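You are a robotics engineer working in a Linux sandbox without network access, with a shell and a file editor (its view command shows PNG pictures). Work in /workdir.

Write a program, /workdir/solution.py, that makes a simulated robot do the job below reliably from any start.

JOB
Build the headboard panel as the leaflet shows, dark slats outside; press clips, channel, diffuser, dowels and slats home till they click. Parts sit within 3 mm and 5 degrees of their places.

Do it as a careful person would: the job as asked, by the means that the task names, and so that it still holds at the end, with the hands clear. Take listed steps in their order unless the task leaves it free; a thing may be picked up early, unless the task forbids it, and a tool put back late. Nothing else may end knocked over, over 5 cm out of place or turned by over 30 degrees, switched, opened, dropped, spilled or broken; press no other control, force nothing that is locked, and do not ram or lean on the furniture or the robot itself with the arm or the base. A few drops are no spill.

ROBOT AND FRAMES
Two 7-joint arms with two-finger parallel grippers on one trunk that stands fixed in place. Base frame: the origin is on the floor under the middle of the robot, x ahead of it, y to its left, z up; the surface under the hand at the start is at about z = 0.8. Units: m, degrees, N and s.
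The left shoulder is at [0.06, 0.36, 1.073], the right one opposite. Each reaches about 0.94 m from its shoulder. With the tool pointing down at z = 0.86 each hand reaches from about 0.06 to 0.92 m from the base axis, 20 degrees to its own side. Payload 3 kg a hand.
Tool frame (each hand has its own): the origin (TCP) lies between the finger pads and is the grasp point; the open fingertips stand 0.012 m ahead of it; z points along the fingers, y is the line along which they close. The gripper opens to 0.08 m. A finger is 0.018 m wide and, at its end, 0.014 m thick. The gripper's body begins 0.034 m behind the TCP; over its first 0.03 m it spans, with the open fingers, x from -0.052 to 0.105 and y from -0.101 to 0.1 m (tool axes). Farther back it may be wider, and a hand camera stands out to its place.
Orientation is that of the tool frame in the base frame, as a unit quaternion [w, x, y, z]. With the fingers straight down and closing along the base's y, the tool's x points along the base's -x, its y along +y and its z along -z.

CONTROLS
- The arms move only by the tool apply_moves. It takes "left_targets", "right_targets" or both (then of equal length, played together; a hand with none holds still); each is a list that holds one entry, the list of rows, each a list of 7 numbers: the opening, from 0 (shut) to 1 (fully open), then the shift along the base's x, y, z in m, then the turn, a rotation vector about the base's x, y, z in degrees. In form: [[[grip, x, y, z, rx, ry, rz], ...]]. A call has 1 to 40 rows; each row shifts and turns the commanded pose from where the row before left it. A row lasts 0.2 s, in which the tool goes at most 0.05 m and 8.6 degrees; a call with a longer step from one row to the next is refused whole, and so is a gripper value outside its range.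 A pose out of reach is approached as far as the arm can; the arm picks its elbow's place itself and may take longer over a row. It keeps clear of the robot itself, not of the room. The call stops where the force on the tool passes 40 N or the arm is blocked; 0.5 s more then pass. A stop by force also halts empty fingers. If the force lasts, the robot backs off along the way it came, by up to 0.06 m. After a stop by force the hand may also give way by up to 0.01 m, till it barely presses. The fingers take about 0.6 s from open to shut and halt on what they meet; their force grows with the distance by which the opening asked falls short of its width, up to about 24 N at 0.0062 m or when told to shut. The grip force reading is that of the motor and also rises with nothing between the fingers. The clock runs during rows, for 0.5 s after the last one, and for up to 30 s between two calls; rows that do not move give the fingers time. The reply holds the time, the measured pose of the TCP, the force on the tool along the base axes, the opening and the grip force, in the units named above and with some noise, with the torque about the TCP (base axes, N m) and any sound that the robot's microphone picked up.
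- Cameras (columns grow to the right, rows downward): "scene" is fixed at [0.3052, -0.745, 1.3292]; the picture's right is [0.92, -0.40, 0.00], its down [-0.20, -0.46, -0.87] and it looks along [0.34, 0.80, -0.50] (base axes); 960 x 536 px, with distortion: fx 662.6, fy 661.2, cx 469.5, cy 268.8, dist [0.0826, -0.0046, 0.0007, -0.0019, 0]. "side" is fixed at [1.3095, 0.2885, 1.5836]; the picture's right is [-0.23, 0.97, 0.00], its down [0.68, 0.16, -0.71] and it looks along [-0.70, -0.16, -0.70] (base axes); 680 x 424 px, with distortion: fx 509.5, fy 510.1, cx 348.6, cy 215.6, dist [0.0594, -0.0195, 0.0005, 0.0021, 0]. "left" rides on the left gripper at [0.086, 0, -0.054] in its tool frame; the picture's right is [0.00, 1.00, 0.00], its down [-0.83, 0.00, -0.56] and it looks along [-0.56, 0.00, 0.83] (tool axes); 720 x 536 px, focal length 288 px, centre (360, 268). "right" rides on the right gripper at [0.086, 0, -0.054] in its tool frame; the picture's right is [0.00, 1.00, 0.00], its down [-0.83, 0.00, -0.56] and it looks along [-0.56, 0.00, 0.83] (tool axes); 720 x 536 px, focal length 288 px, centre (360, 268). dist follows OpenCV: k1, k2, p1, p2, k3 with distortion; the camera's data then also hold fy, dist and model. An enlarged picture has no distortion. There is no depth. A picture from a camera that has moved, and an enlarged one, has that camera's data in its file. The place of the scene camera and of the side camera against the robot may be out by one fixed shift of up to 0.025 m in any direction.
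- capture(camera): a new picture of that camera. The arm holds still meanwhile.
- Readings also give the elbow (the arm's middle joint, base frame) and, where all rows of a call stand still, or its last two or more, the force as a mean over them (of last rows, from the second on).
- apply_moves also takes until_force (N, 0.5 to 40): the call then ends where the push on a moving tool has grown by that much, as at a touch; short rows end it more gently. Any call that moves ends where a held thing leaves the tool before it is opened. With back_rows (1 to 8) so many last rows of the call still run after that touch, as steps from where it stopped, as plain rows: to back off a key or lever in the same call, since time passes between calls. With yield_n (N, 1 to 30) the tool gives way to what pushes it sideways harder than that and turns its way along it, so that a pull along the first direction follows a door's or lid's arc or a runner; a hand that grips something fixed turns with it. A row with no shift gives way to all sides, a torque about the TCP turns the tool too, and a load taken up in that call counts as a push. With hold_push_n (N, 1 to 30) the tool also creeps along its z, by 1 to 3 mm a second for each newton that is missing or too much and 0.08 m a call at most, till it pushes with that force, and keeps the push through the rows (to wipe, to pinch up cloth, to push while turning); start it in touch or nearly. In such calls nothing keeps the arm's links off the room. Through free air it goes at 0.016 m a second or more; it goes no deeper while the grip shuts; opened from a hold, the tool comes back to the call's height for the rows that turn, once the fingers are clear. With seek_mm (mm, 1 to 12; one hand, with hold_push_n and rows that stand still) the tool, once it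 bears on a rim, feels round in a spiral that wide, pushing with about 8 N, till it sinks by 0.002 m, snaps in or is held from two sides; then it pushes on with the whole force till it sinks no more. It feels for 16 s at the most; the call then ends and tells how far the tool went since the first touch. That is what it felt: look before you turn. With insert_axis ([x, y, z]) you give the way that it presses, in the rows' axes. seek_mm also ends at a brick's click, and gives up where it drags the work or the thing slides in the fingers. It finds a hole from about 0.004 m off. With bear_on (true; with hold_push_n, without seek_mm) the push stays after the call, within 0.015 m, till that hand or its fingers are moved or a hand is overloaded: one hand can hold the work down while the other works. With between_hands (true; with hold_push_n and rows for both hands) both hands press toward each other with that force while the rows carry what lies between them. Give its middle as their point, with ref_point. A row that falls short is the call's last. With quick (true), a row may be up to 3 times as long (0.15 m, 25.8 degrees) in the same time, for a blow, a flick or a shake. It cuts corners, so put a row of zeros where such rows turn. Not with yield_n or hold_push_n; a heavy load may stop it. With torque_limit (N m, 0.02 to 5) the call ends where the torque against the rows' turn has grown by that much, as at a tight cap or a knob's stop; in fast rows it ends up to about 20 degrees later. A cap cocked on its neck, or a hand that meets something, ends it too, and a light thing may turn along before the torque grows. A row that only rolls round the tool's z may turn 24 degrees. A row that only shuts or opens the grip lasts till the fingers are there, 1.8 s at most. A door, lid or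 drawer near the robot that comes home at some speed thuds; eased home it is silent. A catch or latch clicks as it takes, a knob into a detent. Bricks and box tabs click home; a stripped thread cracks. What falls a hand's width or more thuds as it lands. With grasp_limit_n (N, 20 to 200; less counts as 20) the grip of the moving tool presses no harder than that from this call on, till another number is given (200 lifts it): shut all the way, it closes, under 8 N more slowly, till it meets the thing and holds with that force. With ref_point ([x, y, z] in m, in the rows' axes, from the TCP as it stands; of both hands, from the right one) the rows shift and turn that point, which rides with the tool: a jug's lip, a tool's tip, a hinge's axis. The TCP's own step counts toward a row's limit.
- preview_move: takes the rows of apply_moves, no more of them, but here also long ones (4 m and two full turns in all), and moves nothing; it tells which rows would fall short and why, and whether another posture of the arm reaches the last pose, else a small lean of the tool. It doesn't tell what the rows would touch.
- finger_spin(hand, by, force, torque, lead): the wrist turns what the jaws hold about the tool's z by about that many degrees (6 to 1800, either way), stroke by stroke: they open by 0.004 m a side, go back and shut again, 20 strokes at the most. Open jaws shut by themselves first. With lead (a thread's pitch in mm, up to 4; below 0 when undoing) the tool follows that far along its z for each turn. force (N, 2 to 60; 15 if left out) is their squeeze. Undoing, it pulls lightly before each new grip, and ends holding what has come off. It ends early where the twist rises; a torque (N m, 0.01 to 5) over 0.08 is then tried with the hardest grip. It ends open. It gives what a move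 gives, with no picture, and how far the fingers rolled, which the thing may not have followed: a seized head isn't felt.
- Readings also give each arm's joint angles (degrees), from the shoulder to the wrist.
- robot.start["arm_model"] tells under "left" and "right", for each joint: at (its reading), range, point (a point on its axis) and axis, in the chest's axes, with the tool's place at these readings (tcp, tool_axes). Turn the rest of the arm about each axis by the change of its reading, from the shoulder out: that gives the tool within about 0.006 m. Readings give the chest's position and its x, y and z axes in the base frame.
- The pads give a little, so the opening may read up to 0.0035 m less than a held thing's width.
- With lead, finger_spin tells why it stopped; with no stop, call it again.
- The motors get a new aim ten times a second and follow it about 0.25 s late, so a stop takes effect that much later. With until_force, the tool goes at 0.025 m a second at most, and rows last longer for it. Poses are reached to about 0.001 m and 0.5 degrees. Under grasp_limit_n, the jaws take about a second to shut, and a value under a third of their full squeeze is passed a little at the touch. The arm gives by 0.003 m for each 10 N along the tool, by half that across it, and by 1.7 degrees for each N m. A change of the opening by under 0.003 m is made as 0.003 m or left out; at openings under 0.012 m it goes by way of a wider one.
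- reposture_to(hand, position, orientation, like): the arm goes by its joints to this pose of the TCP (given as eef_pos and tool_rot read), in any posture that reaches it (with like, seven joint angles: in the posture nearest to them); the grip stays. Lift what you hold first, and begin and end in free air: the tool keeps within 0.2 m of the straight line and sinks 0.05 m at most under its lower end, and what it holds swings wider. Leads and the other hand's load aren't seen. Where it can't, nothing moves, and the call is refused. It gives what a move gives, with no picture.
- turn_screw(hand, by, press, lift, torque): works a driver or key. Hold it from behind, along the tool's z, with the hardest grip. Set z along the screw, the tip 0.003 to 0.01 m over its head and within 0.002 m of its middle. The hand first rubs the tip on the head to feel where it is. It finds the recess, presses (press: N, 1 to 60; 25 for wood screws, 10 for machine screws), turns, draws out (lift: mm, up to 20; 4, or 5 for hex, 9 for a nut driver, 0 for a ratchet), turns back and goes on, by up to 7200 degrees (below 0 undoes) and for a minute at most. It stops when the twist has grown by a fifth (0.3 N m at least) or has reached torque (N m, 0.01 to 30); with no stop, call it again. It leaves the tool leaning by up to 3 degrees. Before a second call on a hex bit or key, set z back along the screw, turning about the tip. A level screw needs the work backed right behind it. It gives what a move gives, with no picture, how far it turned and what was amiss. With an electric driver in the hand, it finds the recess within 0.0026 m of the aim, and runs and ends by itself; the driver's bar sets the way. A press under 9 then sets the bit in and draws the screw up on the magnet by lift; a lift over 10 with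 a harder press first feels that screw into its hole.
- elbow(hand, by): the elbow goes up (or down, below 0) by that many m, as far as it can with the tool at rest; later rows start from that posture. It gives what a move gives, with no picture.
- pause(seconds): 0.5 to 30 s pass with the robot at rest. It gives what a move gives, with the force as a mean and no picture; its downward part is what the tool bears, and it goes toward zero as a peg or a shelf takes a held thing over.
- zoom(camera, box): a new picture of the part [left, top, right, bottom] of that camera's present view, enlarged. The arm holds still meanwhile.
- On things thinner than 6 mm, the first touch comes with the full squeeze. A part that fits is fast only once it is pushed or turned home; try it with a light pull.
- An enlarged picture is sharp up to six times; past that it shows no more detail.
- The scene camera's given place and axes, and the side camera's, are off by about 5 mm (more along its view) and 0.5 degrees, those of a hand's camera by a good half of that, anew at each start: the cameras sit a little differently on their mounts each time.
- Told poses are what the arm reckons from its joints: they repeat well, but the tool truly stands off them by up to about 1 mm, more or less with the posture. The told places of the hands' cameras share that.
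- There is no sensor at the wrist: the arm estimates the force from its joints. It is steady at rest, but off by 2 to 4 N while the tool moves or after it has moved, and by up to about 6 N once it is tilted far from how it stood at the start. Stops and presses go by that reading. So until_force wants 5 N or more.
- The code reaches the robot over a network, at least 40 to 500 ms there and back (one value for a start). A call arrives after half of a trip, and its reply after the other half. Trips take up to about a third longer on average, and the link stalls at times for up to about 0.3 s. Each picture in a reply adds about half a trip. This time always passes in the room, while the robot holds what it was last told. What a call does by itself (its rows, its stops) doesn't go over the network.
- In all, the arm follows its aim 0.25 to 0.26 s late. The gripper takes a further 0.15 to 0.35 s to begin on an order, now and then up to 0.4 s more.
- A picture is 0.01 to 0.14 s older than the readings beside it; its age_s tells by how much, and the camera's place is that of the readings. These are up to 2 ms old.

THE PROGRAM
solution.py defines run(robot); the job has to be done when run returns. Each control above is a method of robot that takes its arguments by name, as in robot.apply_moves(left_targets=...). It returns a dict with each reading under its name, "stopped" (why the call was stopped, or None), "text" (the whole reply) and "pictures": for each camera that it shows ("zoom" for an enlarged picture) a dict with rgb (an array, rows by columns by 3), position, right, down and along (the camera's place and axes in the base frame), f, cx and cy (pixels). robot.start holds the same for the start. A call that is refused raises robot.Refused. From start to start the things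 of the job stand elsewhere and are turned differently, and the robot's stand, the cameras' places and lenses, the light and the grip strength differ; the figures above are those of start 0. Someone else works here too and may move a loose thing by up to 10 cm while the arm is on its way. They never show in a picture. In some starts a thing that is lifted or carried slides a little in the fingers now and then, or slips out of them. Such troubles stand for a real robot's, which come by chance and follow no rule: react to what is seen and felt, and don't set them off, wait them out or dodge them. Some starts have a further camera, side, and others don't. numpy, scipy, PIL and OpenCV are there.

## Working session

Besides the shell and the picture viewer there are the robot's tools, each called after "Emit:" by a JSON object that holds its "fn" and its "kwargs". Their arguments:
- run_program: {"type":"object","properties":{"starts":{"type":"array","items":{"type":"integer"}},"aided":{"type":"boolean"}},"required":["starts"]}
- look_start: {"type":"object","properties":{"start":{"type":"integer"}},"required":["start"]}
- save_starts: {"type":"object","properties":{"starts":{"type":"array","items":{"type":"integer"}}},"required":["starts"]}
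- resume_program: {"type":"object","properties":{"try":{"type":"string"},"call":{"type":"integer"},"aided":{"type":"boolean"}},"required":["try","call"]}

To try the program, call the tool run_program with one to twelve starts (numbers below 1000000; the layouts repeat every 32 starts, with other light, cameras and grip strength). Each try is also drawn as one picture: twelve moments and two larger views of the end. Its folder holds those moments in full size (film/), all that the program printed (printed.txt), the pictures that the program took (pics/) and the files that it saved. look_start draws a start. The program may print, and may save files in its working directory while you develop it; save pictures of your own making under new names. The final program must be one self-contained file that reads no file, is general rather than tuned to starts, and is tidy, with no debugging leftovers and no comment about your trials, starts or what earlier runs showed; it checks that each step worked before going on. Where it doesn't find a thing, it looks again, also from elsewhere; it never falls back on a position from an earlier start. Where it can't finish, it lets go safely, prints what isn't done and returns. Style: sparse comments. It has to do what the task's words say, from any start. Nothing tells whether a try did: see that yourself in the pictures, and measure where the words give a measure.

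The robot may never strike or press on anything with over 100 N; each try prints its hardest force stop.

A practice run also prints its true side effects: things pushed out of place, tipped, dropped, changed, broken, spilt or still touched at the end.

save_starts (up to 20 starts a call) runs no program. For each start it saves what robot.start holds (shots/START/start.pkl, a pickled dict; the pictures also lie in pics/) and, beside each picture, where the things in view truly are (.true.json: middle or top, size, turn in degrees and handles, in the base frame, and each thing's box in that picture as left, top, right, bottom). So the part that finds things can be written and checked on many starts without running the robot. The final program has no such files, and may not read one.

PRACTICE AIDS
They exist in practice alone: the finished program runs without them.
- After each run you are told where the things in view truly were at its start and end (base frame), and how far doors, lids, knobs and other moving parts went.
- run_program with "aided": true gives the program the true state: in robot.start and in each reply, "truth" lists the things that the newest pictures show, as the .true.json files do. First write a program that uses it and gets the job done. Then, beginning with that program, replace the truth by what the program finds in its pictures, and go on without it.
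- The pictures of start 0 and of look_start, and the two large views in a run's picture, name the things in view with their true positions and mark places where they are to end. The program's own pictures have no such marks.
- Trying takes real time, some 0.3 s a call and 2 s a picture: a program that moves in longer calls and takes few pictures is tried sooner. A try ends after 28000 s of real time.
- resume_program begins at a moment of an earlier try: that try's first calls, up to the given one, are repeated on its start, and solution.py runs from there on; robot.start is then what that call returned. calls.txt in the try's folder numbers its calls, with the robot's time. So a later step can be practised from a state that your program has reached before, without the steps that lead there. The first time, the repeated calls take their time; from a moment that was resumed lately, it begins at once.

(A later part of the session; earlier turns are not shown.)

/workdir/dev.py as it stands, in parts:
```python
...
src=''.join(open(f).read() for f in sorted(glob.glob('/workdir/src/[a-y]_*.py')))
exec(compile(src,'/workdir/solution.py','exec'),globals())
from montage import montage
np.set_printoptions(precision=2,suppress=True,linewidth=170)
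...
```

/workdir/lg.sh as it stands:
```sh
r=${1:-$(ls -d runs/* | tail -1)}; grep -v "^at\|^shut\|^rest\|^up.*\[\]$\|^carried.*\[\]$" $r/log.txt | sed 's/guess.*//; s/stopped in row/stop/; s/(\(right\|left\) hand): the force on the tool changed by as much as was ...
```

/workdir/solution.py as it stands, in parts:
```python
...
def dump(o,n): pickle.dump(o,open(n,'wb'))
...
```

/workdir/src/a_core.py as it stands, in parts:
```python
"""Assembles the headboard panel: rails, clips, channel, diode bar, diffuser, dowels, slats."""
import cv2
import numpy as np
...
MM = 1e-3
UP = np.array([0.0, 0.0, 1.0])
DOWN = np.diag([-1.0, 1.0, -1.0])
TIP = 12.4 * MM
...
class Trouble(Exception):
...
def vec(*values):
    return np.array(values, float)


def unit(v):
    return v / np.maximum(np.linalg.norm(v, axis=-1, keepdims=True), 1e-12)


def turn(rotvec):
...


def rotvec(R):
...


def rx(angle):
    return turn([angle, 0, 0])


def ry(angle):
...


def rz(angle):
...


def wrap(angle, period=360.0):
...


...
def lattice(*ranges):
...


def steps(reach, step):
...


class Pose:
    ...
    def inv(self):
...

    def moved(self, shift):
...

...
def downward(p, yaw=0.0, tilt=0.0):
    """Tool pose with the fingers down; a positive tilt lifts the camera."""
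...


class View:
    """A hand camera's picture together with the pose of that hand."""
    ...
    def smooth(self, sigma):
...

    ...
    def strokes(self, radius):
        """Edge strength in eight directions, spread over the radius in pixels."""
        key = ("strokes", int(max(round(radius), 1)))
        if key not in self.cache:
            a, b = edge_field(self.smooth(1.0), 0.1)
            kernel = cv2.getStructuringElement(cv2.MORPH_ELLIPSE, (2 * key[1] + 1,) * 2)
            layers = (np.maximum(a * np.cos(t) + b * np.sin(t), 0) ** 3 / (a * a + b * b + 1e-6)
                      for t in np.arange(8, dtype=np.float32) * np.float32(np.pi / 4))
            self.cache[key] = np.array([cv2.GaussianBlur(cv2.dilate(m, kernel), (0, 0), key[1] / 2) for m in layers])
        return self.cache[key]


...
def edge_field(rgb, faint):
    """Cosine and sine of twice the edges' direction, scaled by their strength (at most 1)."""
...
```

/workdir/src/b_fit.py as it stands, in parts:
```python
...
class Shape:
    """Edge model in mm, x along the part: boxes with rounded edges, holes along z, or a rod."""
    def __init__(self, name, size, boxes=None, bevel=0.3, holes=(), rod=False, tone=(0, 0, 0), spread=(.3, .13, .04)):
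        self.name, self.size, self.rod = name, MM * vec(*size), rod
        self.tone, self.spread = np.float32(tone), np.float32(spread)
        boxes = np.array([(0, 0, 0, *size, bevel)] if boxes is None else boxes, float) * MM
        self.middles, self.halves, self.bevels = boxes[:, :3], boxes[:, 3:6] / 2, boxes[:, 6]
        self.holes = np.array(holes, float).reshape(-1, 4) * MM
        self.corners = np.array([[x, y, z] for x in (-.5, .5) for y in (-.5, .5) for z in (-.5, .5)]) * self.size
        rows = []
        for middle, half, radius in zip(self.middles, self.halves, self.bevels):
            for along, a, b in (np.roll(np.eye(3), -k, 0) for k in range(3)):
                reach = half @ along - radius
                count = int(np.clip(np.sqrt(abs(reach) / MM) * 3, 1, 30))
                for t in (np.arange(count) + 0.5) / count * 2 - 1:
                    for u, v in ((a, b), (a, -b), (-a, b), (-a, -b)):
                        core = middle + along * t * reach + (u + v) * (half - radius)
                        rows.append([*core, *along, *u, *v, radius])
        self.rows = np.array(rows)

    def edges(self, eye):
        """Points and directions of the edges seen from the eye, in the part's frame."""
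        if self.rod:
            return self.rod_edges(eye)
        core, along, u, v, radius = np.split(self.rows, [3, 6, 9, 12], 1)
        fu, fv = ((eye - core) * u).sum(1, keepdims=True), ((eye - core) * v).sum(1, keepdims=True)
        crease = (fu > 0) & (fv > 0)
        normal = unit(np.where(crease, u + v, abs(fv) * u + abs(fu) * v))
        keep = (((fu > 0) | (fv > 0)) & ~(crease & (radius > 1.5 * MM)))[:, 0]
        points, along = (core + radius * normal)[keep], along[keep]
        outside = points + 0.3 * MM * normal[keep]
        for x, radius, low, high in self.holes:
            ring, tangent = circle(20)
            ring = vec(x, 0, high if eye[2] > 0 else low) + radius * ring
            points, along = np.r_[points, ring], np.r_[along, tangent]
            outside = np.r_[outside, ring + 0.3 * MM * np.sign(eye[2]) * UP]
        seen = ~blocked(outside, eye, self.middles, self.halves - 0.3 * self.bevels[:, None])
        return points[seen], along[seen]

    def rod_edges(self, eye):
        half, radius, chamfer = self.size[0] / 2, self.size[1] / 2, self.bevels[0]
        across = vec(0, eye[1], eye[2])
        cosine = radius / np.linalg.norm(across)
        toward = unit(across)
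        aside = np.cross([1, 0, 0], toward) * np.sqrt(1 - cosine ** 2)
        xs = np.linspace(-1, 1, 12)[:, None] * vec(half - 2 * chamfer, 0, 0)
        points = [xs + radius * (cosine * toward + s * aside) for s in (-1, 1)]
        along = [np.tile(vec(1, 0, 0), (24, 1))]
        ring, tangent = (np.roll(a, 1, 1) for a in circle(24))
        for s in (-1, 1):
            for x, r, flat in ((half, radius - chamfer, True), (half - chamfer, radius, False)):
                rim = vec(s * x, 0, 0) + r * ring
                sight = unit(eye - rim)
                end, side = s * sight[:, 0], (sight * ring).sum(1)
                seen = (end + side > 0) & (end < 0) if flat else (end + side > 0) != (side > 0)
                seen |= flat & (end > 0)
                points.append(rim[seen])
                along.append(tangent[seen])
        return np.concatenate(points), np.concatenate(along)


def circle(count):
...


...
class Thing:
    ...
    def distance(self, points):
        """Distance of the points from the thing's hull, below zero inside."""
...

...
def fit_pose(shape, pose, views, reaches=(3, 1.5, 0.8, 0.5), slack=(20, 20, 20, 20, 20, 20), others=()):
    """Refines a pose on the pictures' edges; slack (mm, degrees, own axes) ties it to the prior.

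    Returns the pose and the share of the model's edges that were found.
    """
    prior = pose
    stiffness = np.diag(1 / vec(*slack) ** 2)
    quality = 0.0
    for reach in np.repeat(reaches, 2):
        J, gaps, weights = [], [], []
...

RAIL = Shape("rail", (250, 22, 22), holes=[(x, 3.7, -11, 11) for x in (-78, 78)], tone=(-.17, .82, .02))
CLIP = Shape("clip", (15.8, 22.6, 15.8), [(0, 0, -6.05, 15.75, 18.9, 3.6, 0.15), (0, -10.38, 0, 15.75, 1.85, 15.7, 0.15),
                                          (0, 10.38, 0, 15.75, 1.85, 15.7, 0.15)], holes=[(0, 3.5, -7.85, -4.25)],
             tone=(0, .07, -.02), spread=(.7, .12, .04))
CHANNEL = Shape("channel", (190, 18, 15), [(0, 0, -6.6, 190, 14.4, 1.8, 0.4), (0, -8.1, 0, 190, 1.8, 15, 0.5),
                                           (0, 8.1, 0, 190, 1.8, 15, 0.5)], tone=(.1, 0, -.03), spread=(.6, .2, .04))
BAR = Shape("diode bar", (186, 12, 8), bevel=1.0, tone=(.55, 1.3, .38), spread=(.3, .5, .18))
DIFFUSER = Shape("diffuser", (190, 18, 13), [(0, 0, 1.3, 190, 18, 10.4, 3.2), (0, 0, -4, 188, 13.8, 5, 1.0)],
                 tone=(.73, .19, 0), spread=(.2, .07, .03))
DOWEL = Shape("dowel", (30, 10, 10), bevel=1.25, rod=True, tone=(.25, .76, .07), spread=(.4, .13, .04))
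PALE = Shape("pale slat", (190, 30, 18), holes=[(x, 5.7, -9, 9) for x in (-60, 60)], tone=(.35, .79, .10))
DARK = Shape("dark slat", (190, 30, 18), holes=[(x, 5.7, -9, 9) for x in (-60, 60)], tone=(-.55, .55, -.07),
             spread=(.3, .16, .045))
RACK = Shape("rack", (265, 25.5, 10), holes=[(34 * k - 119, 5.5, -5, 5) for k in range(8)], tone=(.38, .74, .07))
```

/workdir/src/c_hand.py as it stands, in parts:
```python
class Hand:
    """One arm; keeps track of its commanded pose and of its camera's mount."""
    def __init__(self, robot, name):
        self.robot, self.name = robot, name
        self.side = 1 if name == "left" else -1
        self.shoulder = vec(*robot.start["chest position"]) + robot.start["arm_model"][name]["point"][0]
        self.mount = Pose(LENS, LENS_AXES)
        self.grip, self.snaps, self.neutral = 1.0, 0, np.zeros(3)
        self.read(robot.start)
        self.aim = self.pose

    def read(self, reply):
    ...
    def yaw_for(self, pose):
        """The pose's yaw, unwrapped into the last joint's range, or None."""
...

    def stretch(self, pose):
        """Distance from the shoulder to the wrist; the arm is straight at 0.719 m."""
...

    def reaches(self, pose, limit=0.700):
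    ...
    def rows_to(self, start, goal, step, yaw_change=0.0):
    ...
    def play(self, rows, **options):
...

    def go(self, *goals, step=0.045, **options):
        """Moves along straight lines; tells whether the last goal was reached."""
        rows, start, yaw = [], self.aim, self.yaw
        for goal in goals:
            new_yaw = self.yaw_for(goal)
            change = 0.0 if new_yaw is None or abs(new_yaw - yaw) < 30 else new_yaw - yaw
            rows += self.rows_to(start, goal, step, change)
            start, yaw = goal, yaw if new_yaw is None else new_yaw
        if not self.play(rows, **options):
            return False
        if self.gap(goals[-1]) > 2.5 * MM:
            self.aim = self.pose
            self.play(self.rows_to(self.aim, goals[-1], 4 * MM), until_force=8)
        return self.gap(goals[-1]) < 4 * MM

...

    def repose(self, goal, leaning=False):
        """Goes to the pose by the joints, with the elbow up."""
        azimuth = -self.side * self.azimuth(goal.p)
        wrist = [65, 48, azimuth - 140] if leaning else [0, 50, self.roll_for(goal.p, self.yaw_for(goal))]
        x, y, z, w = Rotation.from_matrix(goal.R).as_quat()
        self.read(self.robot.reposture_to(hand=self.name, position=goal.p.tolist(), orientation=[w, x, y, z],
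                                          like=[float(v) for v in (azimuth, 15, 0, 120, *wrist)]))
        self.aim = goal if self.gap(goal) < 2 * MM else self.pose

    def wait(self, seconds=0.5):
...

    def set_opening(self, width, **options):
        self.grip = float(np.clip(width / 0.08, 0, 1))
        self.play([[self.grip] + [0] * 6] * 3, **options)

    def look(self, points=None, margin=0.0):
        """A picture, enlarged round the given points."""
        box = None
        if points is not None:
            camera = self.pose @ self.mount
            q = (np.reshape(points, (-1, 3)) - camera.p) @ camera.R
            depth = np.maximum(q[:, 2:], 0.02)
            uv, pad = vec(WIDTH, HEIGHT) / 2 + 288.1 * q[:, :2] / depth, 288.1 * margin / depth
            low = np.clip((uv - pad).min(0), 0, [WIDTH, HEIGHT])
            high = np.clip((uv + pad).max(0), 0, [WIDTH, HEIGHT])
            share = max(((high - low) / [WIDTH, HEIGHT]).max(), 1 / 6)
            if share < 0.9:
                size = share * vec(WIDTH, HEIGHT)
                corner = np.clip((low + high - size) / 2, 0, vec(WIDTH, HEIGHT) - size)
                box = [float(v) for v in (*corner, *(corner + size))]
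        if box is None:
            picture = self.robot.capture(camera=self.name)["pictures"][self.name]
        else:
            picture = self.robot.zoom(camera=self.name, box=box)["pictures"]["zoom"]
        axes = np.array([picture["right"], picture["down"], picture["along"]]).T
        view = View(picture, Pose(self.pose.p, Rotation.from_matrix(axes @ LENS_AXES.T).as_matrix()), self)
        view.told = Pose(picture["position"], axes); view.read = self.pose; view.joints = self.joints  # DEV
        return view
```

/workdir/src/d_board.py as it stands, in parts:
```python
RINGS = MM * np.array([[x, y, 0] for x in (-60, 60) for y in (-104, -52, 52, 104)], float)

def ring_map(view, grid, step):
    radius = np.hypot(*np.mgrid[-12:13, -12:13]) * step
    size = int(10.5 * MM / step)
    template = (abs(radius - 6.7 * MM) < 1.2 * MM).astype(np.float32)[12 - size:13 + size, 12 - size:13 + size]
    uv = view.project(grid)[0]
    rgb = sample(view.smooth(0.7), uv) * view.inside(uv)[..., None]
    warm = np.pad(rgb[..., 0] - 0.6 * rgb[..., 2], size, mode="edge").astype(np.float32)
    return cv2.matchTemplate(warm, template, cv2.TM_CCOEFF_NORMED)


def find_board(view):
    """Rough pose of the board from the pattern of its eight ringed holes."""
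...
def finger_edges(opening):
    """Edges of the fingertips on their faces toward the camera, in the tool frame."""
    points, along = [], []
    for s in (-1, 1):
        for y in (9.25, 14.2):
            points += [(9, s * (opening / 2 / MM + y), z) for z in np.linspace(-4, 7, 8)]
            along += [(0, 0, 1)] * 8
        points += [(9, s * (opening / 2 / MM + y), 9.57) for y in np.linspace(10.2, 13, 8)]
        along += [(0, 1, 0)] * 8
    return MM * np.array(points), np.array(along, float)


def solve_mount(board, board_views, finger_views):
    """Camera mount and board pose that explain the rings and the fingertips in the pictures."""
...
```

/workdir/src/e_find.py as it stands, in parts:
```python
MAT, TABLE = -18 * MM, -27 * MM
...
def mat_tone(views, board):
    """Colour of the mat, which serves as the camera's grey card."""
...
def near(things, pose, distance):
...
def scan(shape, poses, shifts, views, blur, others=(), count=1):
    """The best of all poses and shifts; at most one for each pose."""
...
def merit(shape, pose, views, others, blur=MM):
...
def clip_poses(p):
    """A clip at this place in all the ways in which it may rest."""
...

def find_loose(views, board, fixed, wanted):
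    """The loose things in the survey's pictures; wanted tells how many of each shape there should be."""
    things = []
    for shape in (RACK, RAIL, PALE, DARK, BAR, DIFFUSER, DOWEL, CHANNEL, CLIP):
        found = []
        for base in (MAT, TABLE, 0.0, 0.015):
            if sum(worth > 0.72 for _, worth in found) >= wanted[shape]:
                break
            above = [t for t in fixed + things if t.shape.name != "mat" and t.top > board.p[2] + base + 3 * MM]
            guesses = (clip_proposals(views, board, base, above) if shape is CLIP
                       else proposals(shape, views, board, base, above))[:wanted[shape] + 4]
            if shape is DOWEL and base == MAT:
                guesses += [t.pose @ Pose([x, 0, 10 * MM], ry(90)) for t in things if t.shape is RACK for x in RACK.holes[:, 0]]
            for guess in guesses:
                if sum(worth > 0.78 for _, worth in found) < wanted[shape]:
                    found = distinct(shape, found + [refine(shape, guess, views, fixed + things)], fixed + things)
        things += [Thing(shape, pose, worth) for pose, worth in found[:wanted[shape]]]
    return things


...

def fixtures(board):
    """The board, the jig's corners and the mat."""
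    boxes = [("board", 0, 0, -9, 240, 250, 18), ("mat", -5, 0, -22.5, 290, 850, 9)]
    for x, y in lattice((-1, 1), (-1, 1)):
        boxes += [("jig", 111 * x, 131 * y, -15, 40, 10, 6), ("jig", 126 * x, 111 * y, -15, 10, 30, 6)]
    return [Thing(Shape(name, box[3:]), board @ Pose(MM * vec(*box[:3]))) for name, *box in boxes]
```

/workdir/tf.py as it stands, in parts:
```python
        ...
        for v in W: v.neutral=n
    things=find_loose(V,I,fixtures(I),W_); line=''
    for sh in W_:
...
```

```bash
cd /workdir && ./lg.sh runs/012_start2 | sed -n 8,40p; ./lg.sh runs/010_start2 | grep -A9 "^goal" | head -50
```

```text
clock: 40.5
le [22.5, 11.6, -1.1, 123.4, 64.3, 47.3, -115.6]
near [580.7 -25.6 938.7] aimz 938.4 F [ 1.7 -1.2 -2.1] w 23.7 
offer [580.3   0.3 912. ] axis [ 0.    0.7  -0.71] [580.   -0.6 912.3] axis [ 0.01  0.7  -0.71] 0.88
Shut [580.6 -11.  922.4] aimz 922.7 F [-0.6 -0.9 -1.1] w 9.0 
giver [579.5  14.4 909.6] aimz 909.9 F [-0.8 -2.9  2.3] w 8.5 
[25.0, 21.0, 2.8, 118.7, 70.5, 40.8, -118.9]
[10.4, -26.6, -18.1, 147.7, -9.5, 57.9, -1.1]
[39.6, 20.2, -6.2, 107.9, 2.8, 52.0, 32.2]
taken [581.  -10.6 963. ] aimz 962.7 F [-0.3 -0.5 -0.7] w 9.0 
held [-0.6  0.  15.4] axis [0. 0. 1.] -> [ 0.1 -0.  14.5] axis [-0.  0.  1.] q 0.97
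goal [479.5 104.6 842.7]
touch (0, 0) [479.4 105.1 855.9] aimz 855.9 F [ 0.6  1.4 -1. ] w 9.0 stop 5 UF 
touch (1, 0) [480.7 104.4 856.3] aimz 856.3 F [0.6 0.5 0.5] w 9.0 stop 5 UF 
touch (0, 1.5) [479.7 105.7 856.3] aimz 856.3 F [0.2 0.3 0.8] w 9.0 stop 5 UF 
touch (-2, 0) [477.  105.  856.8] aimz 856.8 F [-0.5  0.5  2.1] w 9.0 stop 4 UF 
  then {} [477.2 105.2 856.8] aimz 856.8 F [-2.  -1.3  8.1] w 9.0 
touch (0, 0) [479.6 104.6 851.1] aimz 851.1 F [ 0.8  1.8 -2.4] w 9.0 stop 8 UF 
push 8 [480.  104.7 849.9] aimz 849.9 F [-1.3 -0.2  8.7] w 9.0 
push 12 [480.  104.7 849.4] aimz 849.4 F [-0.4 -1.9 11.7] w 9.0 
push 16 [480.9 104.8 845.6] aimz 845.6 F [-1.2 -2.6 13. ] w 9.0  ['heard: snap']
after [-60.  104.1  -0.6] axis [-0.01 -0.01 -1.  ] q 0.52
found dowel [516.3 335.7 814.4] yaw -1.4 rv [-0.   0.2] q 0.95 
Shut [504.4 335.9 822.9] aimz 823.4 F [ 1.3 -0.7  1.6] w 8.5 
clock: 154.7
l [24.9, 15.8, -0.7, 122.0, 68.2, 44.1, -118.3]
presented [579.2  14.5 909.7] aimz 909.6 F [-1.7 -3.  -0.5] w 8.5 
[26.0, 22.0, 1.7, 119.0, 72.4, 40.4, -121.3]
held [-12.    0.    8.4] axis [1. 0. 0.] -> [-11.4  -0.    8.1] axis [ 1.  0. -0.] q 0.83
clock: 169.5
l [20.9, 11.6, 0.6, 123.3, 63.6, 47.1, -115.1]
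near [580.3 -25.5 938.6] aimz 938.8 F [ 1.3 -0.8 -0.6] w 23.9 
offer [580.    0.5 912.4] axis [-0.    0.71 -0.71] [579.9  -0.3 912.2] axis [ 0.    0.71 -0.71] 0.90
goal [648.2  22.4 845.9]
over [648.7  22.4 865.4] aimz 865.2 F [-0.6  0.5 -1.7] w 21.6 
touch [649.   22.7 861.6] aimz 861.6 F [ 1.   0.4 -0.4] w 21.6 stop 5 UF 
open [648.6  21.8 861.8] aimz 861.6 F [ 0.9  0.5 -0.4] w 29.7 
after [107.9  -0.   14.5] yaw 90.3 rv [-4.4  1.6] q 0.38
found rail [ 488.3 -397.8  819.9] yaw 8.1 rv [-0.5 -0. ] q 0.69 
held [ 0.2  0.1 -8.3] yaw 0.1 rv [-0.   0.2] -> [-0.1 -0.1 -8.1] yaw 0.1 rv [-0.   0.5] q 0.72
goal [432.1   0.6 846.4]
over [431.7   0.2 865.9] aimz 865.8 F [-0.9  1.1 -1.7] w 21.6 
touch [432.3   0.  846.1] aimz 846.1 F [-1.   0.2  3. ] w 21.6 stop 12 UF
open [432.4  -0.1 846.1] aimz 846.1 F [ 0.2 -0.2  1.2] w 29.7 
after [-107.8   -0.7   12. ] yaw 89.8 rv [-0.2  0.5] q 0.74
found clip [ 425.7 -259.8  816.5] yaw -0.1 rv [-0.  -0.3] q 0.84 
held [ 0.1 -0.  -8.2] yaw -0.1 rv [0.1 0.1] -> [ 0.1  0.  -7.9] yaw 0.0 rv [ 0. -1.] q 0.91
goal [595.2   0.6 843.2]
over [594.7   0.4 851.2] aimz 850.8 F [ 0.5  0.3 -0.4] w 22.3 
touch [595.5   0.4 843.9] aimz 843.9 F [-0.2  1.3  0.1] w 22.3 stop 6 UF 
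push 8 [595.6   0.6 843.5] aimz 843.9 F [-0.1  0.1  8.5] w 22.3 
push 12 [595.9   0.6 843.4] aimz 843.9 F [-1.3 -0.9 12.4] w 22.3 
push 16 [595.4   0.4 842.5] aimz 843.9 F [-2.1 -1.  15.1] w 22.3  ['heard: snap']
open [595.4   0.5 842.5] aimz 843.9 F [0.2 1.4 0.3] w 30.1 
after [54.7  0.1  8.4] yaw 0.0 rv [ 0.1 -0.8] q 0.90
tilted [ 382.6 -330.8  814.2] yaw 50.3 rv [-22.5 -18.6] 0.7534312301553717
down [ 430.5 -199.   822.5] aimz 822.5 F [ 0.1 -1.  -0.2] w 22.8 stop 14 UF
--
goal [485.2   0.6 844.4]
over [485.4   0.6 853. ] aimz 852.7 F [ 1.  -0.1 -1. ] w 22.1 
touch [485.7   0.3 845.3] aimz 845.3 F [ 1.1 -0.9  0.8] w 22.1 stop 6 UF 
push 8 [486.1   0.6 844.7] aimz 845.3 F [-1.2 -3.1  9.4] w 22.1 
push 12 [486.    0.7 844.6] aimz 845.3 F [ 0.2 -3.3 12.7] w 22.1 
push 16 [486.    0.7 843.9] aimz 845.3 F [-4.1 -5.5 14.8] w 22.1  ['heard: snap']
open [486.    0.7 843.8] aimz 845.3 F [ 0.5 -1.2  1.2] w 29.9 
after [-55.4   0.2   8.7] yaw -0.1 rv [ 0.3 -1. ] q 0.90
found channel [ 575.3 -184.5  816.6] yaw -0.0 rv [ 0.3 -0.3] q 0.75 
held [14.8  0.  -9.2] yaw 0.1 rv [0.2 0. ] -> [14.9 -0.  -8.8] yaw 0.0 rv [0.1 0.1] q 0.76
goal [525.2   0.6 847.5]
over [525.    0.6 864.4] aimz 863.8 F [-0.2 -0.3 -1.1] w 17.3 
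touch [525.4   1.1 849.1] aimz 849.1 F [-0.6  0.1 -0.3] w 17.3 stop 10 UF
push 8 [525.9   1.1 848.9] aimz 849.1 F [-1.4 -0.5  7.6] w 17.3 
push 12 [526.2   1.2 848.6] aimz 849.1 F [-2.9 -1.5 11.4] w 17.3 
push 16 [525.8   0.9 847.6] aimz 849.1 F [-5.2 -4.5 15.3] w 17.3  ['heard: snap']
open [525.8   0.8 847.6] aimz 849.1 F [0.2 0.  0. ] w 25.3 
after [-0.2  0.2 11.4] yaw -0.1 rv [-1.7 -0.4] q 0.68
found diode bar [ 575.4 -236.5  813.8] yaw -0.0 rv [-7.  -0.1] q 0.69 
held [ 14.6   0.5 -11.4] yaw 0.2 rv [-0.2 -0.2] -> [ 2.4 -0.3 -9. ] yaw -0.2 rv [-0.2  1.3] q 0.80
goal [537.5   0.8 854.2]
over [536.6   0.6 861.8] aimz 862.1 F [ 1.5 -0.9 -0.7] w 11.5 
touch [536.9   0.6 858.7] aimz 858.7 F [ 1.4 -0.1  0.6] w 11.5 stop 4 UF 
open [536.9   0.6 858.7] aimz 858.7 F [1.  0.1 0.8] w 19.6 
after [-1.8  0.3 28.6] yaw -0.1 rv [1.5 5. ] q 0.89
```

```bash
cd /workdir && python3 - <<'E'
s=open('src/b_fit.py').read()
s=s.replace('''        boxes = np.array([(0, 0, 0, *size, bevel)] if boxes is None else boxes, float) * MM
''','''        boxes = np.reshape([(0, 0, 0, *size, bevel)] if boxes is None else boxes, (-1, 7)) * MM
''')
s=s.replace("np.array(holes, float).reshape(-1, 4) * MM","np.reshape(holes, (-1, 5)) * MM")
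s=s.replace("self.rows = np.array(rows)","self.rows = np.reshape(rows, (-1, 13))")
s=s.replace('''        for x, radius, low, high in self.holes:
            ring, tangent = circle(20)
            ring = vec(x, 0, high''','''        for x, y, radius, low, high in self.holes:
            ring, tangent = circle(20)
            ring = vec(x, y, high''')
s=s.replace("(x, 3.7, -11, 11)","(x, 0, 3.7, -11, 11)").replace("(0, 3.5, -7.85, -4.25)","(0, 0, 3.5, -7.85, -4.25)").replace("(x, 5.7, -9, 9)","(x, 0, 5.7, -9, 9)").replace("(34 * k - 119, 5.5, -5, 5)","(34 * k - 119, 0, 5.5, -5, 5)")
s=s.replace('''    """Refines a pose on the pictures' edges; slack (mm, degrees, own axes) ties it to the prior.''','''    """Refines a pose on the pictures' edges; slack (mm, degrees, own axes) ties it to where it began.''')
s=s.replace("cosine = radius / np.linalg.norm(across)","cosine = min(radius / np.linalg.norm(across), 1.0)")
open('src/b_fit.py','w').write(s)

s=open('src/a_core.py').read()
s=s.replace('''            a, b = edge_field(self.smooth(1.0), 0.1)
''','''            sigma = max(key[1] / 3, 1)
            a, b = edge_field(self.smooth(sigma), 0.1 / sigma ** 0.5)
''')
open('src/a_core.py','w').write(s)

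s=open('src/d_board.py').read()
s=s.replace('''

def ring_map''','''
RING_EDGES = Shape("rings", (240, 250, 0), [], holes=[(x, y, r, 0, 0) for x, y, _ in RINGS / MM for r in (5.6, 7.8)])


def ring_map''',1)
open('src/d_board.py','w').write(s)

s=open('src/e_find.py').read()
s=s.replace('''            above = [t for t in fixed + things if t.shape.name != "mat" and t.top > board.p[2] + base + 3 * MM]
''','''            floor = board.p[2] + (min(base, MAT) if shape.rod else base) + 3 * MM
            above = [t for t in fixed + things if t.top > floor and t.shape.name not in ("mat", "board" if base >= 0 else "")]
''')
s=s.replace("for base in (MAT, TABLE, 0.0, 0.015):","for base in (MAT, TABLE, 0.0, 0.02):")
s=s.replace('''        boxes += [("jig", 111 * x, 131 * y, -15, 40, 10, 6), ("jig", 126 * x, 111 * y, -15, 10, 30, 6)]
''','''        boxes += [("jig", 111 * x, 131 * y, -15, 40, 10, 6), ("jig", 126 * x, 111 * y, -15, 10, 30, 6),
                  ("pin", 108 * x, 78 * y, 8, 6, 6, 16)]
    boxes += [("stud", x, 0, 2, 6, 6, 4) for x in (-55, 55)]
''')
s=s.replace('"""The board, the jig\'s corners and the mat."""','"""The board with its pins and studs, the jig\'s corners and the mat."""')
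s=s.replace("def fixtures(board):","def fixtures(board):").replace('''    return [Thing(Shape(name, box[3:]), board @ Pose(MM * vec(*box[:3]))) for name, *box in boxes]
''','''    return [Thing(Shape(name, box[3:]), Pose(MM * vec(*box[:3]))) for name, *box in boxes]
''').replace("def fixtures(board):","def fixtures():")
open('src/e_find.py','w').write(s)

s=open('src/c_hand.py').read()
a=s.index('    def go(self'); b=s.index('    def repose(')
s=s[:a]+'''    def go(self, *goals, step=0.045):
        """Moves along straight lines and comes to rest."""
        rows, start, yaw = [], self.aim, self.yaw
        for goal in goals:
            new_yaw = self.yaw_for(goal)
            change = 0.0 if new_yaw is None or abs(new_yaw - yaw) < 30 else new_yaw - yaw
            rows += self.rows_to(start, goal, step, change)
            start, yaw = goal, yaw if new_yaw is None else new_yaw
        if not self.play(rows + self.still(3)):
            raise Trouble("the %s arm was stopped: %s" % (self.name, self.stopped))
        if not self.is_at(goal, 2.5):
            self.aim = self.pose
            self.play(self.rows_to(self.aim, goal, 4 * MM) + self.still(2), until_force=8)
        if not self.is_at(goal, 4):
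            raise Trouble("the %s arm falls short" % self.name)

    def still(self, count):
        return [[self.grip] + [0] * 6] * count

    def is_at(self, goal, tolerance):
        """Whether the tool is within so many mm and degrees of the goal."""
        return max(np.linalg.norm(self.pose.p - goal.p) / MM, np.linalg.norm(rotvec(goal.R @ self.pose.R.T))) < tolerance

    def feel(self, goal, step=3 * MM, force=7):
        """Moves slowly and stops at a touch; tells whether the way was free."""
        return self.play(self.rows_to(self.aim, goal, step), until_force=force)

    def settle(self, goal, tolerance=0.25):
        """Nudges the arm till its reading is at the goal."""
        for _ in range(6):
            gap, twist = goal.p - self.pose.p, rotvec(goal.R @ self.pose.R.T)
            if np.linalg.norm(gap * [1, 1, 0.5]) < tolerance * MM and np.linalg.norm(twist) < tolerance * 1.2:
                break
            if not self.is_at(goal, 4) or not self.is_at(self.aim, 4):
                break
            if not self.play([[self.grip, *gap * 0.7, *twist * 0.6]], until_force=9):
                break

    def push(self, force, moves=np.zeros((7, 6)), **options):
        """Presses down through the moves; tells whether something snapped in."""
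        before = self.snaps
        if self.pose.R[2, 2] > -0.998:
            options["insert_axis"] = [0.0, 0.0, -1.0]
        self.play([[self.grip, *move] for move in moves], hold_push_n=force, **options)
        self.aim = self.pose
        return self.snaps > before

    def within_reach(self, pose):
        """The pose, drawn toward the shoulder if the arm is too short for it."""
        return pose.moved(unit((self.shoulder - pose.p) * [1, 1, 0]) * max(self.stretch(pose) - 0.70, 0))

    @property
    def holds(self):
        return self.grip == 0 and self.width > 3 * MM

'''+s[b:]
s=s.replace("self.aim = goal if self.gap(goal) < 2 * MM else self.pose","self.aim = goal if self.is_at(goal, 2) else self.pose")
s=s.replace("self.play([[self.grip] + [0] * 6] * 3, **options)","self.play(self.still(4))").replace("def set_opening(self, width, **options):","def set_opening(self, width):")
s=s.replace("        view.told = Pose(picture[\"position\"], axes); view.read = self.pose; view.joints = self.joints  # DEV\n","        seen(self, view)  # DEV\n")
s=s.replace('''        view = View(picture,''','''        view = View(picture,''')
open('src/c_hand.py','w').write(s)
E
cat > src/f_job.py <<'E'
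def calibrate(hand):
    """Finds the board with this hand and measures how its camera truly sits."""
    s, board = hand.side, None
    for x, y in ((0.48, 0.06), (0.56, 0.12), (0.42, 0.0), (0.58, 0.0)):
        hand.go(downward((x, s * y, 1.10)))
        board = find_board(hand.look())
        if board is not None:
            break
    else:
        raise Trouble("the board is not found")
    views, tips = [], []
    for shift, yaw, tilt in (((-.03, 0, .17), 0, 0), ((0, s * .03, .15), -s * 70, 0), ((-.03, s * .03, .15), s * 50, 0),
                             ((-.05, s * .04, .13), 0, -22), ((-.06, s * .05, .14), 0, 15), ((-.05, s * .04, .10), 0, 0)):
        hand.go(hand.within_reach(downward(board.p + shift, yaw, tilt)))
        views.append(hand.look(board @ RINGS, 0.025))
    for opening in (0.03, 0.07):
        hand.set_opening(opening)
        hand.wait()
        tips.append(hand.look(hand.pose @ finger_edges(opening)[0], 0.012))
    hand.set_opening(0.08)
    hand.mount, hand.board, spread = solve_mount(board, views, tips)
    log("calib", hand.name, show(hand.board), "%.2f" % spread)  # DEV
    if spread > 0.3:
        raise Trouble("the %s camera cannot be calibrated" % hand.name)


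E
cat > src/g_plan.py <<'E'
# In mm: depths of grip, the grip's place along the part, the heights over its home at which it is still
# free and at which it has surely entered, and the places along it where it is pressed.
Fitting = namedtuple("Fitting", "bites offset free entered presses")
FITTINGS = {RAIL: Fitting((15, 11, 7), 0, 16, 12, (0,)),
            CLIP: Fitting((12, 9), 0, 5, 2.5, (0,)),
            CHANNEL: Fitting((11, 8, 5.5), 15, 18, 8, (-35, 35)),
            BAR: Fitting((5,), 15, 16, 10, ()),
            DIFFUSER: Fitting((8, 5.5), 15, 6, 2, (0, -50, 50)),
            DOWEL: Fitting((12,), 0, 10, 6.5, (0,)),
            PALE: Fitting((11, 8, 5.5), 0, 22, 16, (0, -40, 40)),
            DARK: Fitting((11, 8, 5.5), 0, 22, 16, (0, -40, 40))}
STEPS = [(RAIL, [Pose(MM * vec(x, 0, 11), rz(90)) for x in (108, -108)]),
         (CLIP, [Pose(MM * vec(x, 0, 8)) for x in (55, -55)]),
         (CHANNEL, [Pose(11.5 * MM * UP)]),
         (BAR, [Pose(10 * MM * UP)]),
         (DIFFUSER, [Pose(22.5 * MM * UP)]),
         (DOWEL, [Pose(ring + 5 * MM * UP, ry(90)) for ring in RINGS]),
         (PALE, [Pose(MM * vec(0, y, 9)) for y in (-52, 52)]),
         (DARK, [Pose(MM * vec(0, y, 9)) for y in (-104, 104)])]
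FIXTURES = fixtures()
KEEP_OUT = [Thing(Shape("table", (1200, 2400, 100)), Pose(MM * vec(400, 0, -77))),
            Thing(Shape("tools", (300, 700, 70)), Pose(MM * vec(330, -500, 8))),
            Thing(Shape("leaflet", (100, 540, 300)), Pose(MM * vec(305, 110, 78), ry(30)))]
SAFE = 58 * MM
FINGER = MM * np.array([(x, y, z) for x in np.linspace(-9, 9, 7) for y, z in (
    *((y, 12.4) for y in np.linspace(0, 14.2, 6)), *lattice((0, 7, 14.2), (8.5, 4.5, 0.5)),
    (9, -5.6), (18, -5.6), (23, -9.6), (28, -13.6), (36, -21))])
GRIPPER_BODY = MM * np.r_[lattice((-52, 0, 40), (-101, -50, 0, 50, 101), (-34,)), lattice((80, 105), (-25, 25), (-44,))]
DOWEL_ALONG = Pose((TIP + 3 * MM) * UP, ry(-90))

# Width: what the pads hold; span: what they have to pass; ready: the part can be fitted from this grip.
Grip = namedtuple("Grip", "tool width span liking ready opening margin", defaults=(0.0, 0.0))


def room(points, obstacles):
    """Least distance from the obstacles for each set of points."""
    middle = points.reshape(-1, 3).mean(0)
    radius = np.linalg.norm(points - middle, axis=-1).max() + 0.01
    gaps = [t.distance(points).min(-1) for t in obstacles if t.distance(middle) < radius]
    return np.min(gaps + [np.full(points.shape[:-2], 0.01)], 0)


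def fingers(opening):
    return np.stack([(FINGER + [0, opening / 2, 0]) * [1, side, 1] for side in (-1, 1)])


def leeway(points, obstacles):
    """Room beside the points; the surface under them may be nearer."""
    below, beside = room(points, obstacles), room(points + 4 * MM * UP, obstacles)
    return np.where(below > 0.6 * MM, np.minimum(beside, below + 2.5 * MM), -1.0)


def frame(x, y):
    y = unit(y - x * (x @ y))
    return np.c_[x, y, np.cross(x, y)]


def level_frame(axis):
    """A frame with x along the axis and y level."""
    return frame(axis, np.cross(UP, axis) + [0, 1e-6, 0])


def stands(thing):
    return thing.shape.rod and abs(thing.pose.R[2, 0]) > 0.85


def tilt_of(tool):
    return np.degrees(np.arcsin(tool.R[2, 0]))


def levelling_tilt(shape, held):
    """The tool's tilt at which the held part is level, or a dowel upright."""
    x, _, z = held.R[:, 0] if shape.rod else -held.R[:, 2]
    angle = np.degrees(np.arctan2(-x, z))
    if not shape.rod:
        return angle
    if abs(held.R[1, 0]) > 0.7:
        return 0.0
    return wrap(angle, 180) if abs(wrap(angle, 180)) < 30 else wrap(angle - 90, 180)


def bar_grips(thing):
    shape, fitting, pose = thing.shape, FITTINGS[thing.shape], thing.pose
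    if pose.R[2, 2] < 0.8:
        return
    for R, dislike in ((pose.R, 0), (level_frame(pose.R[:, 0]), 1))[:1 + (abs(pose.R[2, 1]) > 0.1)]:
        span = abs(R[:, 1] @ pose.R) @ shape.size
        for flip, (k, bite), shift in product((0, 180), enumerate(fitting.bites), (0, 15, -15, 30, -30, 45, -45, 60, -60)):
            offset = fitting.offset + shift
            local = Pose(vec(-offset * MM, 0, shape.size[2] / 2 + TIP - bite * MM), DOWN)
            if abs(offset) <= 60:
                yield Grip(Pose(pose.p, R @ rz(flip)) @ local, shape.size[1], span, -dislike - k - abs(shift) / 20,
                           abs(offset) <= (60 if shape is RAIL else 30))


def clip_grips(thing):
    pose = thing.pose
    axis = 1 if abs(pose.R[2, 1]) < 0.7 else 0
    for sign, level, tilt, depth in product((1, -1), (True, False), (None, 0, -15, 15), (4, 1.5, -1)):
        y = sign * unit(pose.R[:, axis] * [1, 1, 0 if level else 1])
        z = -pose.R[:, 2] if tilt is None else turn(tilt * y) @ -UP
        R = np.roll(frame(y, z), 1, 1)
        tool = Pose(pose.p - R[:, 2] * (TIP - depth * MM), R)
        if R[2, 2] > -0.8 or tilt_of(tool) < -20 or abs(y[2]) > 0.35:
            continue
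        lean = levelling_tilt(CLIP, tool.inv() @ pose)
        ready = axis == 1 and abs(lean) < 5 and depth > 0
        left = abs(lean - np.clip(lean, -20, 33))
        yield Grip(tool, CLIP.size[axis], abs(y @ pose.R) @ CLIP.size, depth / 2 - 2 - left / 8 - abs(lean) / 20, ready)


def dowel_grips(thing):
    p, axis = thing.pose.p, thing.pose.R[:, 0]
    if stands(thing):
        for roll in range(0, 360, 30):
            R = level_frame(-axis * np.sign(axis[2])) @ rx(roll)
            yield Grip(Pose(p, R) @ DOWEL_ALONG.inv(), 10 * MM, 10 * MM, 3, True)
        return
    for sign, share in product((1, -1), (1, 0.5, 0)[:1 if abs(axis[2]) < 0.05 else 3]):
        base = Pose(p, level_frame(sign * unit(axis * [1, 1, share])))
        aligned = (1 - share) * abs(axis[2]) < 0.06
        for offset, depth, swivel in product((12, 14, 10, 17, 5, 0), (3.5, 2), (0, 15, -15, 30, -30)):
            tool = base @ Pose(vec(-offset * MM, 0, TIP - depth * MM - (1 - share) * sign * axis[2] * offset * MM), rz(swivel) @ DOWN)
            span = 10 * MM / np.cos(np.radians(swivel)) + 18 * MM * abs(np.tan(np.radians(swivel)))
            yield Grip(tool, 10 * MM, span, depth - 3.5 - abs(offset - 12) / 5 - abs(swivel) / 10,
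                       aligned and 10 <= offset <= 14 and abs(swivel) <= 15)
        for offset, depth in product((0, 3, -3, 6, -6), (3.5, 1, -1.5)):
            tool = base @ Pose([0, 0, 0], rz(90)) @ Pose(vec(offset * MM, 0, TIP - depth * MM), DOWN)
            if aligned:
                yield Grip(tool, 30 * MM, 30 * MM, depth / 2 - 2 - abs(offset) / 4, False)


def free_grips(thing, obstacles):
    """The ways to take the thing that leave the fingers room, each with its opening."""
    maker = {DOWEL: dowel_grips, CLIP: clip_grips}.get(thing.shape, bar_grips)
    grips = [g for g in maker(thing) if -22 < tilt_of(g.tool) < 35]
    if not grips:
        return []
    gaps = MM * vec(5, 3.5, 2.2, 1.3)
    points = np.array([[g.tool @ fingers(g.span + 2 * gap) for gap in gaps] for g in grips])
    margins = np.minimum(leeway(points, obstacles), gaps[:, None])
    body = room(np.array([g.tool @ GRIPPER_BODY for g in grips]), obstacles)
    free = []
    for grip, margin, clear in zip(grips, margins, body):
        near_gap, far_gap = gaps[margin.argmax(0)]
        least = margin.max(0).min()
        if least > MM and clear > 4 * MM:
            free.append(grip._replace(tool=grip.tool @ Pose([0, (far_gap - near_gap) / 2, 0]), margin=least,
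                                      opening=grip.span + near_gap + far_gap, liking=grip.liking + 2 * min(least / MM, 3.5)))
    return free


def squared(shape, held):
    """The part's pose in the hand once the pads have centred it and turned it square."""
    if shape.rod:
        axis = held.R[:, 0]
        if abs(axis[1]) > 0.8:
            return Pose(held.p * [1, 0, 1], rz(90))
        sign = np.sign(axis[2] if abs(axis[2]) > 0.7 else axis[0])
        return Pose(held.p * [1, 0, 1], frame(unit(sign * axis * [1, 0, 1]), vec(0, 1, 0)))
    axis = held.R[:, abs(held.R[1]).argmax()]
    swing = np.cross(axis * np.sign(axis[1]), [0, 1, 0])
    R = turn(unit(swing) * np.degrees(np.arcsin(np.linalg.norm(swing)))) @ held.R
    return Pose(held.p * [1, 0, 1], R)


def ways_home(hand, shape, held, homes, obstacles):
    """The homes that the hand can bring the held part to, each with the part's and the tool's pose there."""
    turns = [rx(a) for a in range(0, 360, 45)] if shape.rod else [rz(0), rz(180)]
    ways = []
    for home, R in product(homes, turns):
        part = home @ Pose([0, 0, 0], R)
        tool = hand.board @ part @ held.inv()
        if hand.reaches(tool, 0.706) and -20 < tilt_of(tool) < 30:
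            lifted = tool.moved(UP * (9 * MM if shape is BAR else 0))
            if room(lifted @ fingers(shape.size[1] + 5 * MM), obstacles).min() > 0.5 * MM:
                facing = abs(wrap(hand.yaw_for(tool) + (90 * hand.side if shape is RAIL else 0)))
                ways.append((facing / 90 + 100 * max(hand.stretch(tool) - 0.69, 0), home, part))
    return [way[1:] for way in sorted(ways, key=lambda way: way[0])]


E
sed -i 's/^import cv2/from collections import namedtuple\nfrom itertools import product\n\nimport cv2/' src/a_core.py
cat > src/h_job.py <<'E'
class Job:
    def __init__(self, robot):
        self.robot = robot
        self.hands = [Hand(robot, "right"), Hand(robot, "left")]
        self.loose, self.placed, self.letdowns = [], [], []
        self.wanted = {RACK: 1, **{shape: len(homes) for shape, homes in STEPS}}
        self.board = Pose([0.6, 0, 0.827])

    def partner(self, hand):
        return self.hands[hand is self.hands[0]]

    def built(self, board):
        return [Thing(t.shape, board @ t.pose) for t in FIXTURES + self.placed]

    def obstacles(self, hand, without=None):
        return (self.built(hand.board) + [Thing(t.shape, hand.board @ t.pose) for t in KEEP_OUT]
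                + [t for t in self.loose if t is not without])

    def over(self, hand, pose, height=0.0):
        """The tool's pose drawn back along the fingers to a level where it can move about."""
        rise = max(self.board.p[2] + SAFE + height - pose.p[2], 0)
        return pose.moved(pose.R[:, 2] * rise / pose.R[2, 2])

    def park(self, hand):
        rest = downward([0.45, self.board.p[1] + hand.side * 0.48, 1.06])
        if hand.pose.R[2, 2] > -0.75:
            hand.repose(downward(hand.aim.p + [0, hand.side * 0.08, 0.02]))
        if not hand.is_at(rest, 5):
            hand.go(self.over(hand, hand.aim), rest)
        if max(abs(hand.joints[2]), abs(hand.joints[4])) > 30:
            hand.repose(rest)

    def prepare(self):
        for hand in self.hands:
            self.park(hand)
        for hand in self.hands:
            for attempt in range(3):
                try:
                    calibrate(hand)
                    break
                except Trouble:
                    if attempt == 2:
                        raise
            self.board = hand.board
            self.park(hand)
        self.survey()

    def survey(self, wide=False):
        """Looks over the whole bench with both hands and lists what lies loose."""
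        stations = ((-.085, .02), (.06, .02), (.06, .22), (-.085, .22), (-.085, .42), (.06, .42))
        if wide:
            stations = ((-.12, .1), (.0, .1), (.12, .1), (.12, .32), (.0, .32), (-.12, .32), (-.12, .54), (.0, .54), (.12, .54))
        views = []
        for hand in self.hands:
            self.park(self.partner(hand))
            hand.set_opening(0.08)
            own = []
            for x, y in stations:
                hand.go(self.over(hand, hand.aim), hand.within_reach(downward(hand.board @ vec(x, hand.side * y, 0.2))))
                own.append(hand.look())
            hand.neutral = mat_tone(own, hand.board)
            for view in own:
                view.neutral = hand.neutral
            views += own
            self.park(hand)
        self.loose = find_loose(views, self.board, self.built(self.board), self.wanted)
        log("survey", [(t.shape.name, *np.round(self.board.inv() @ t.pose.p / MM).astype(int).tolist(), round(float(t.worth), 2)) for t in self.loose])  # DEV

    def reachable_homes(self, hand, thing, held, homes):
        """Homes that the part can go to straight from this grip, by way of the other hand for a lying dowel."""
        if thing.shape.rod and abs(held.R[2, 0]) < 0.7:
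            hand, held = self.partner(hand), DOWEL_ALONG
        return [home for home, _ in ways_home(hand, thing.shape, held, homes, self.built(hand.board))]

    def options(self, hand, thing, homes):
        """The best grips on a thing: one for fitting it at once, one for moving it."""
        best = {}
        for grip in sorted(free_grips(thing, self.obstacles(hand, thing)), key=lambda g: -g.liking):
            if not hand.reaches(grip.tool, 0.712):
                continue
            score = grip.liking - 60 * max(hand.stretch(grip.tool) - 0.68, 0) - abs(wrap(hand.yaw_for(grip.tool))) / 200
            score -= 3 * sum(h is hand and np.linalg.norm(t.p - grip.tool.p) < 0.015 and t.R[:, 0] @ grip.tool.R[:, 0] > 0.9
                             for h, t in self.letdowns)
            score -= 3 * max(-hand.side * (grip.tool.p[1] - self.board.p[1]) / 0.3, 0) ** 2
            if score > best.get(False, (-99,))[0]:
                best[False] = (score, grip)
            if grip.ready and score > best.get(True, (-99,))[0]:
                if self.reachable_homes(hand, thing, squared(thing.shape, grip.tool.inv() @ thing.pose), homes):
                    best[True] = (score, grip)
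        return [(score + 5 * direct, hand, thing, grip, direct) for direct, (score, grip) in best.items()]

    def choose(self, things, homes, hands=None):
        """The best of all ways to go on, or None."""
        plans = [plan for thing in things for hand in hands or self.hands for plan in self.options(hand, thing, homes)]
        scarce = [hand for hand in self.hands if things and things[0].shape.rod and len(homes) > len(
            {id(home) for home, _ in ways_home(hand, DOWEL, DOWEL_ALONG, homes, [])})]
        bonus = lambda hand, thing, direct: 4 * (direct and hand in scarce and hand.side < 0) + 10 * (thing.worth > 0.7)
        return max(plans, key=lambda plan: plan[0] + bonus(plan[1], plan[2], plan[4]), default=None)

    def inspect(self, hand, thing, grip):
        """Takes two close pictures and fits the thing and its neighbours to them."""
        shape = thing.shape
        upright = self.over(hand, downward(grip.tool.p, hand.yaw_for(grip.tool)))
        aside = upright.R[:, 1] * np.sign(upright.R[:, 1] @ (hand.shoulder - upright.p))
        first = upright.moved(0.045 * aside - 0.03 * upright.R[:, 0] + UP * (0.09 if shape.size[0] > 0.1 else 0.035))
        self.park(self.partner(hand))
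        if hand.width < 0.05:
            hand.set_opening(0.07)
        views = []
        for station in (first, upright):
            hand.go(self.over(hand, hand.aim), hand.within_reach(station))
            views.append(hand.look(thing.pose @ shape.corners, 0.022))
        others = near([t for t in self.built(hand.board) + self.loose if t is not thing], thing.pose, shape.size[0] / 2 + 0.03)
        before = thing.pose  # DEV
        thing.pose, thing.worth = refine_close(shape, thing.pose, views, others)
        log("inspect", hand.name, shape.name, show(self.board.inv() @ thing.pose), "moved %.1f worth %.2f" % (np.linalg.norm(before.p - thing.pose.p) / MM, thing.worth))  # DEV
        if thing.worth < 0.55:
            self.letdowns.append((hand, grip.tool))
            raise Trouble("the %s is not where it was" % shape.name)
        for other in self.loose:
            if other is not thing and other.distance(grip.tool.p) < 0.035:
                slack = (1.5, 1.5, 1.5, 0.01, 4, 4) if other.shape.rod else (1, 1.5, 1.5, 3, 0.5, 0.5)
                other.pose = fit_pose(other.shape, other.pose, views, (2, 1), slack, [thing])[0]

    def pick(self, hand, thing, grip):
        """Grips and lifts the thing; returns its pose in the hand."""
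        tool, shape = grip.tool, thing.shape
        self.letdowns.append((hand, tool))
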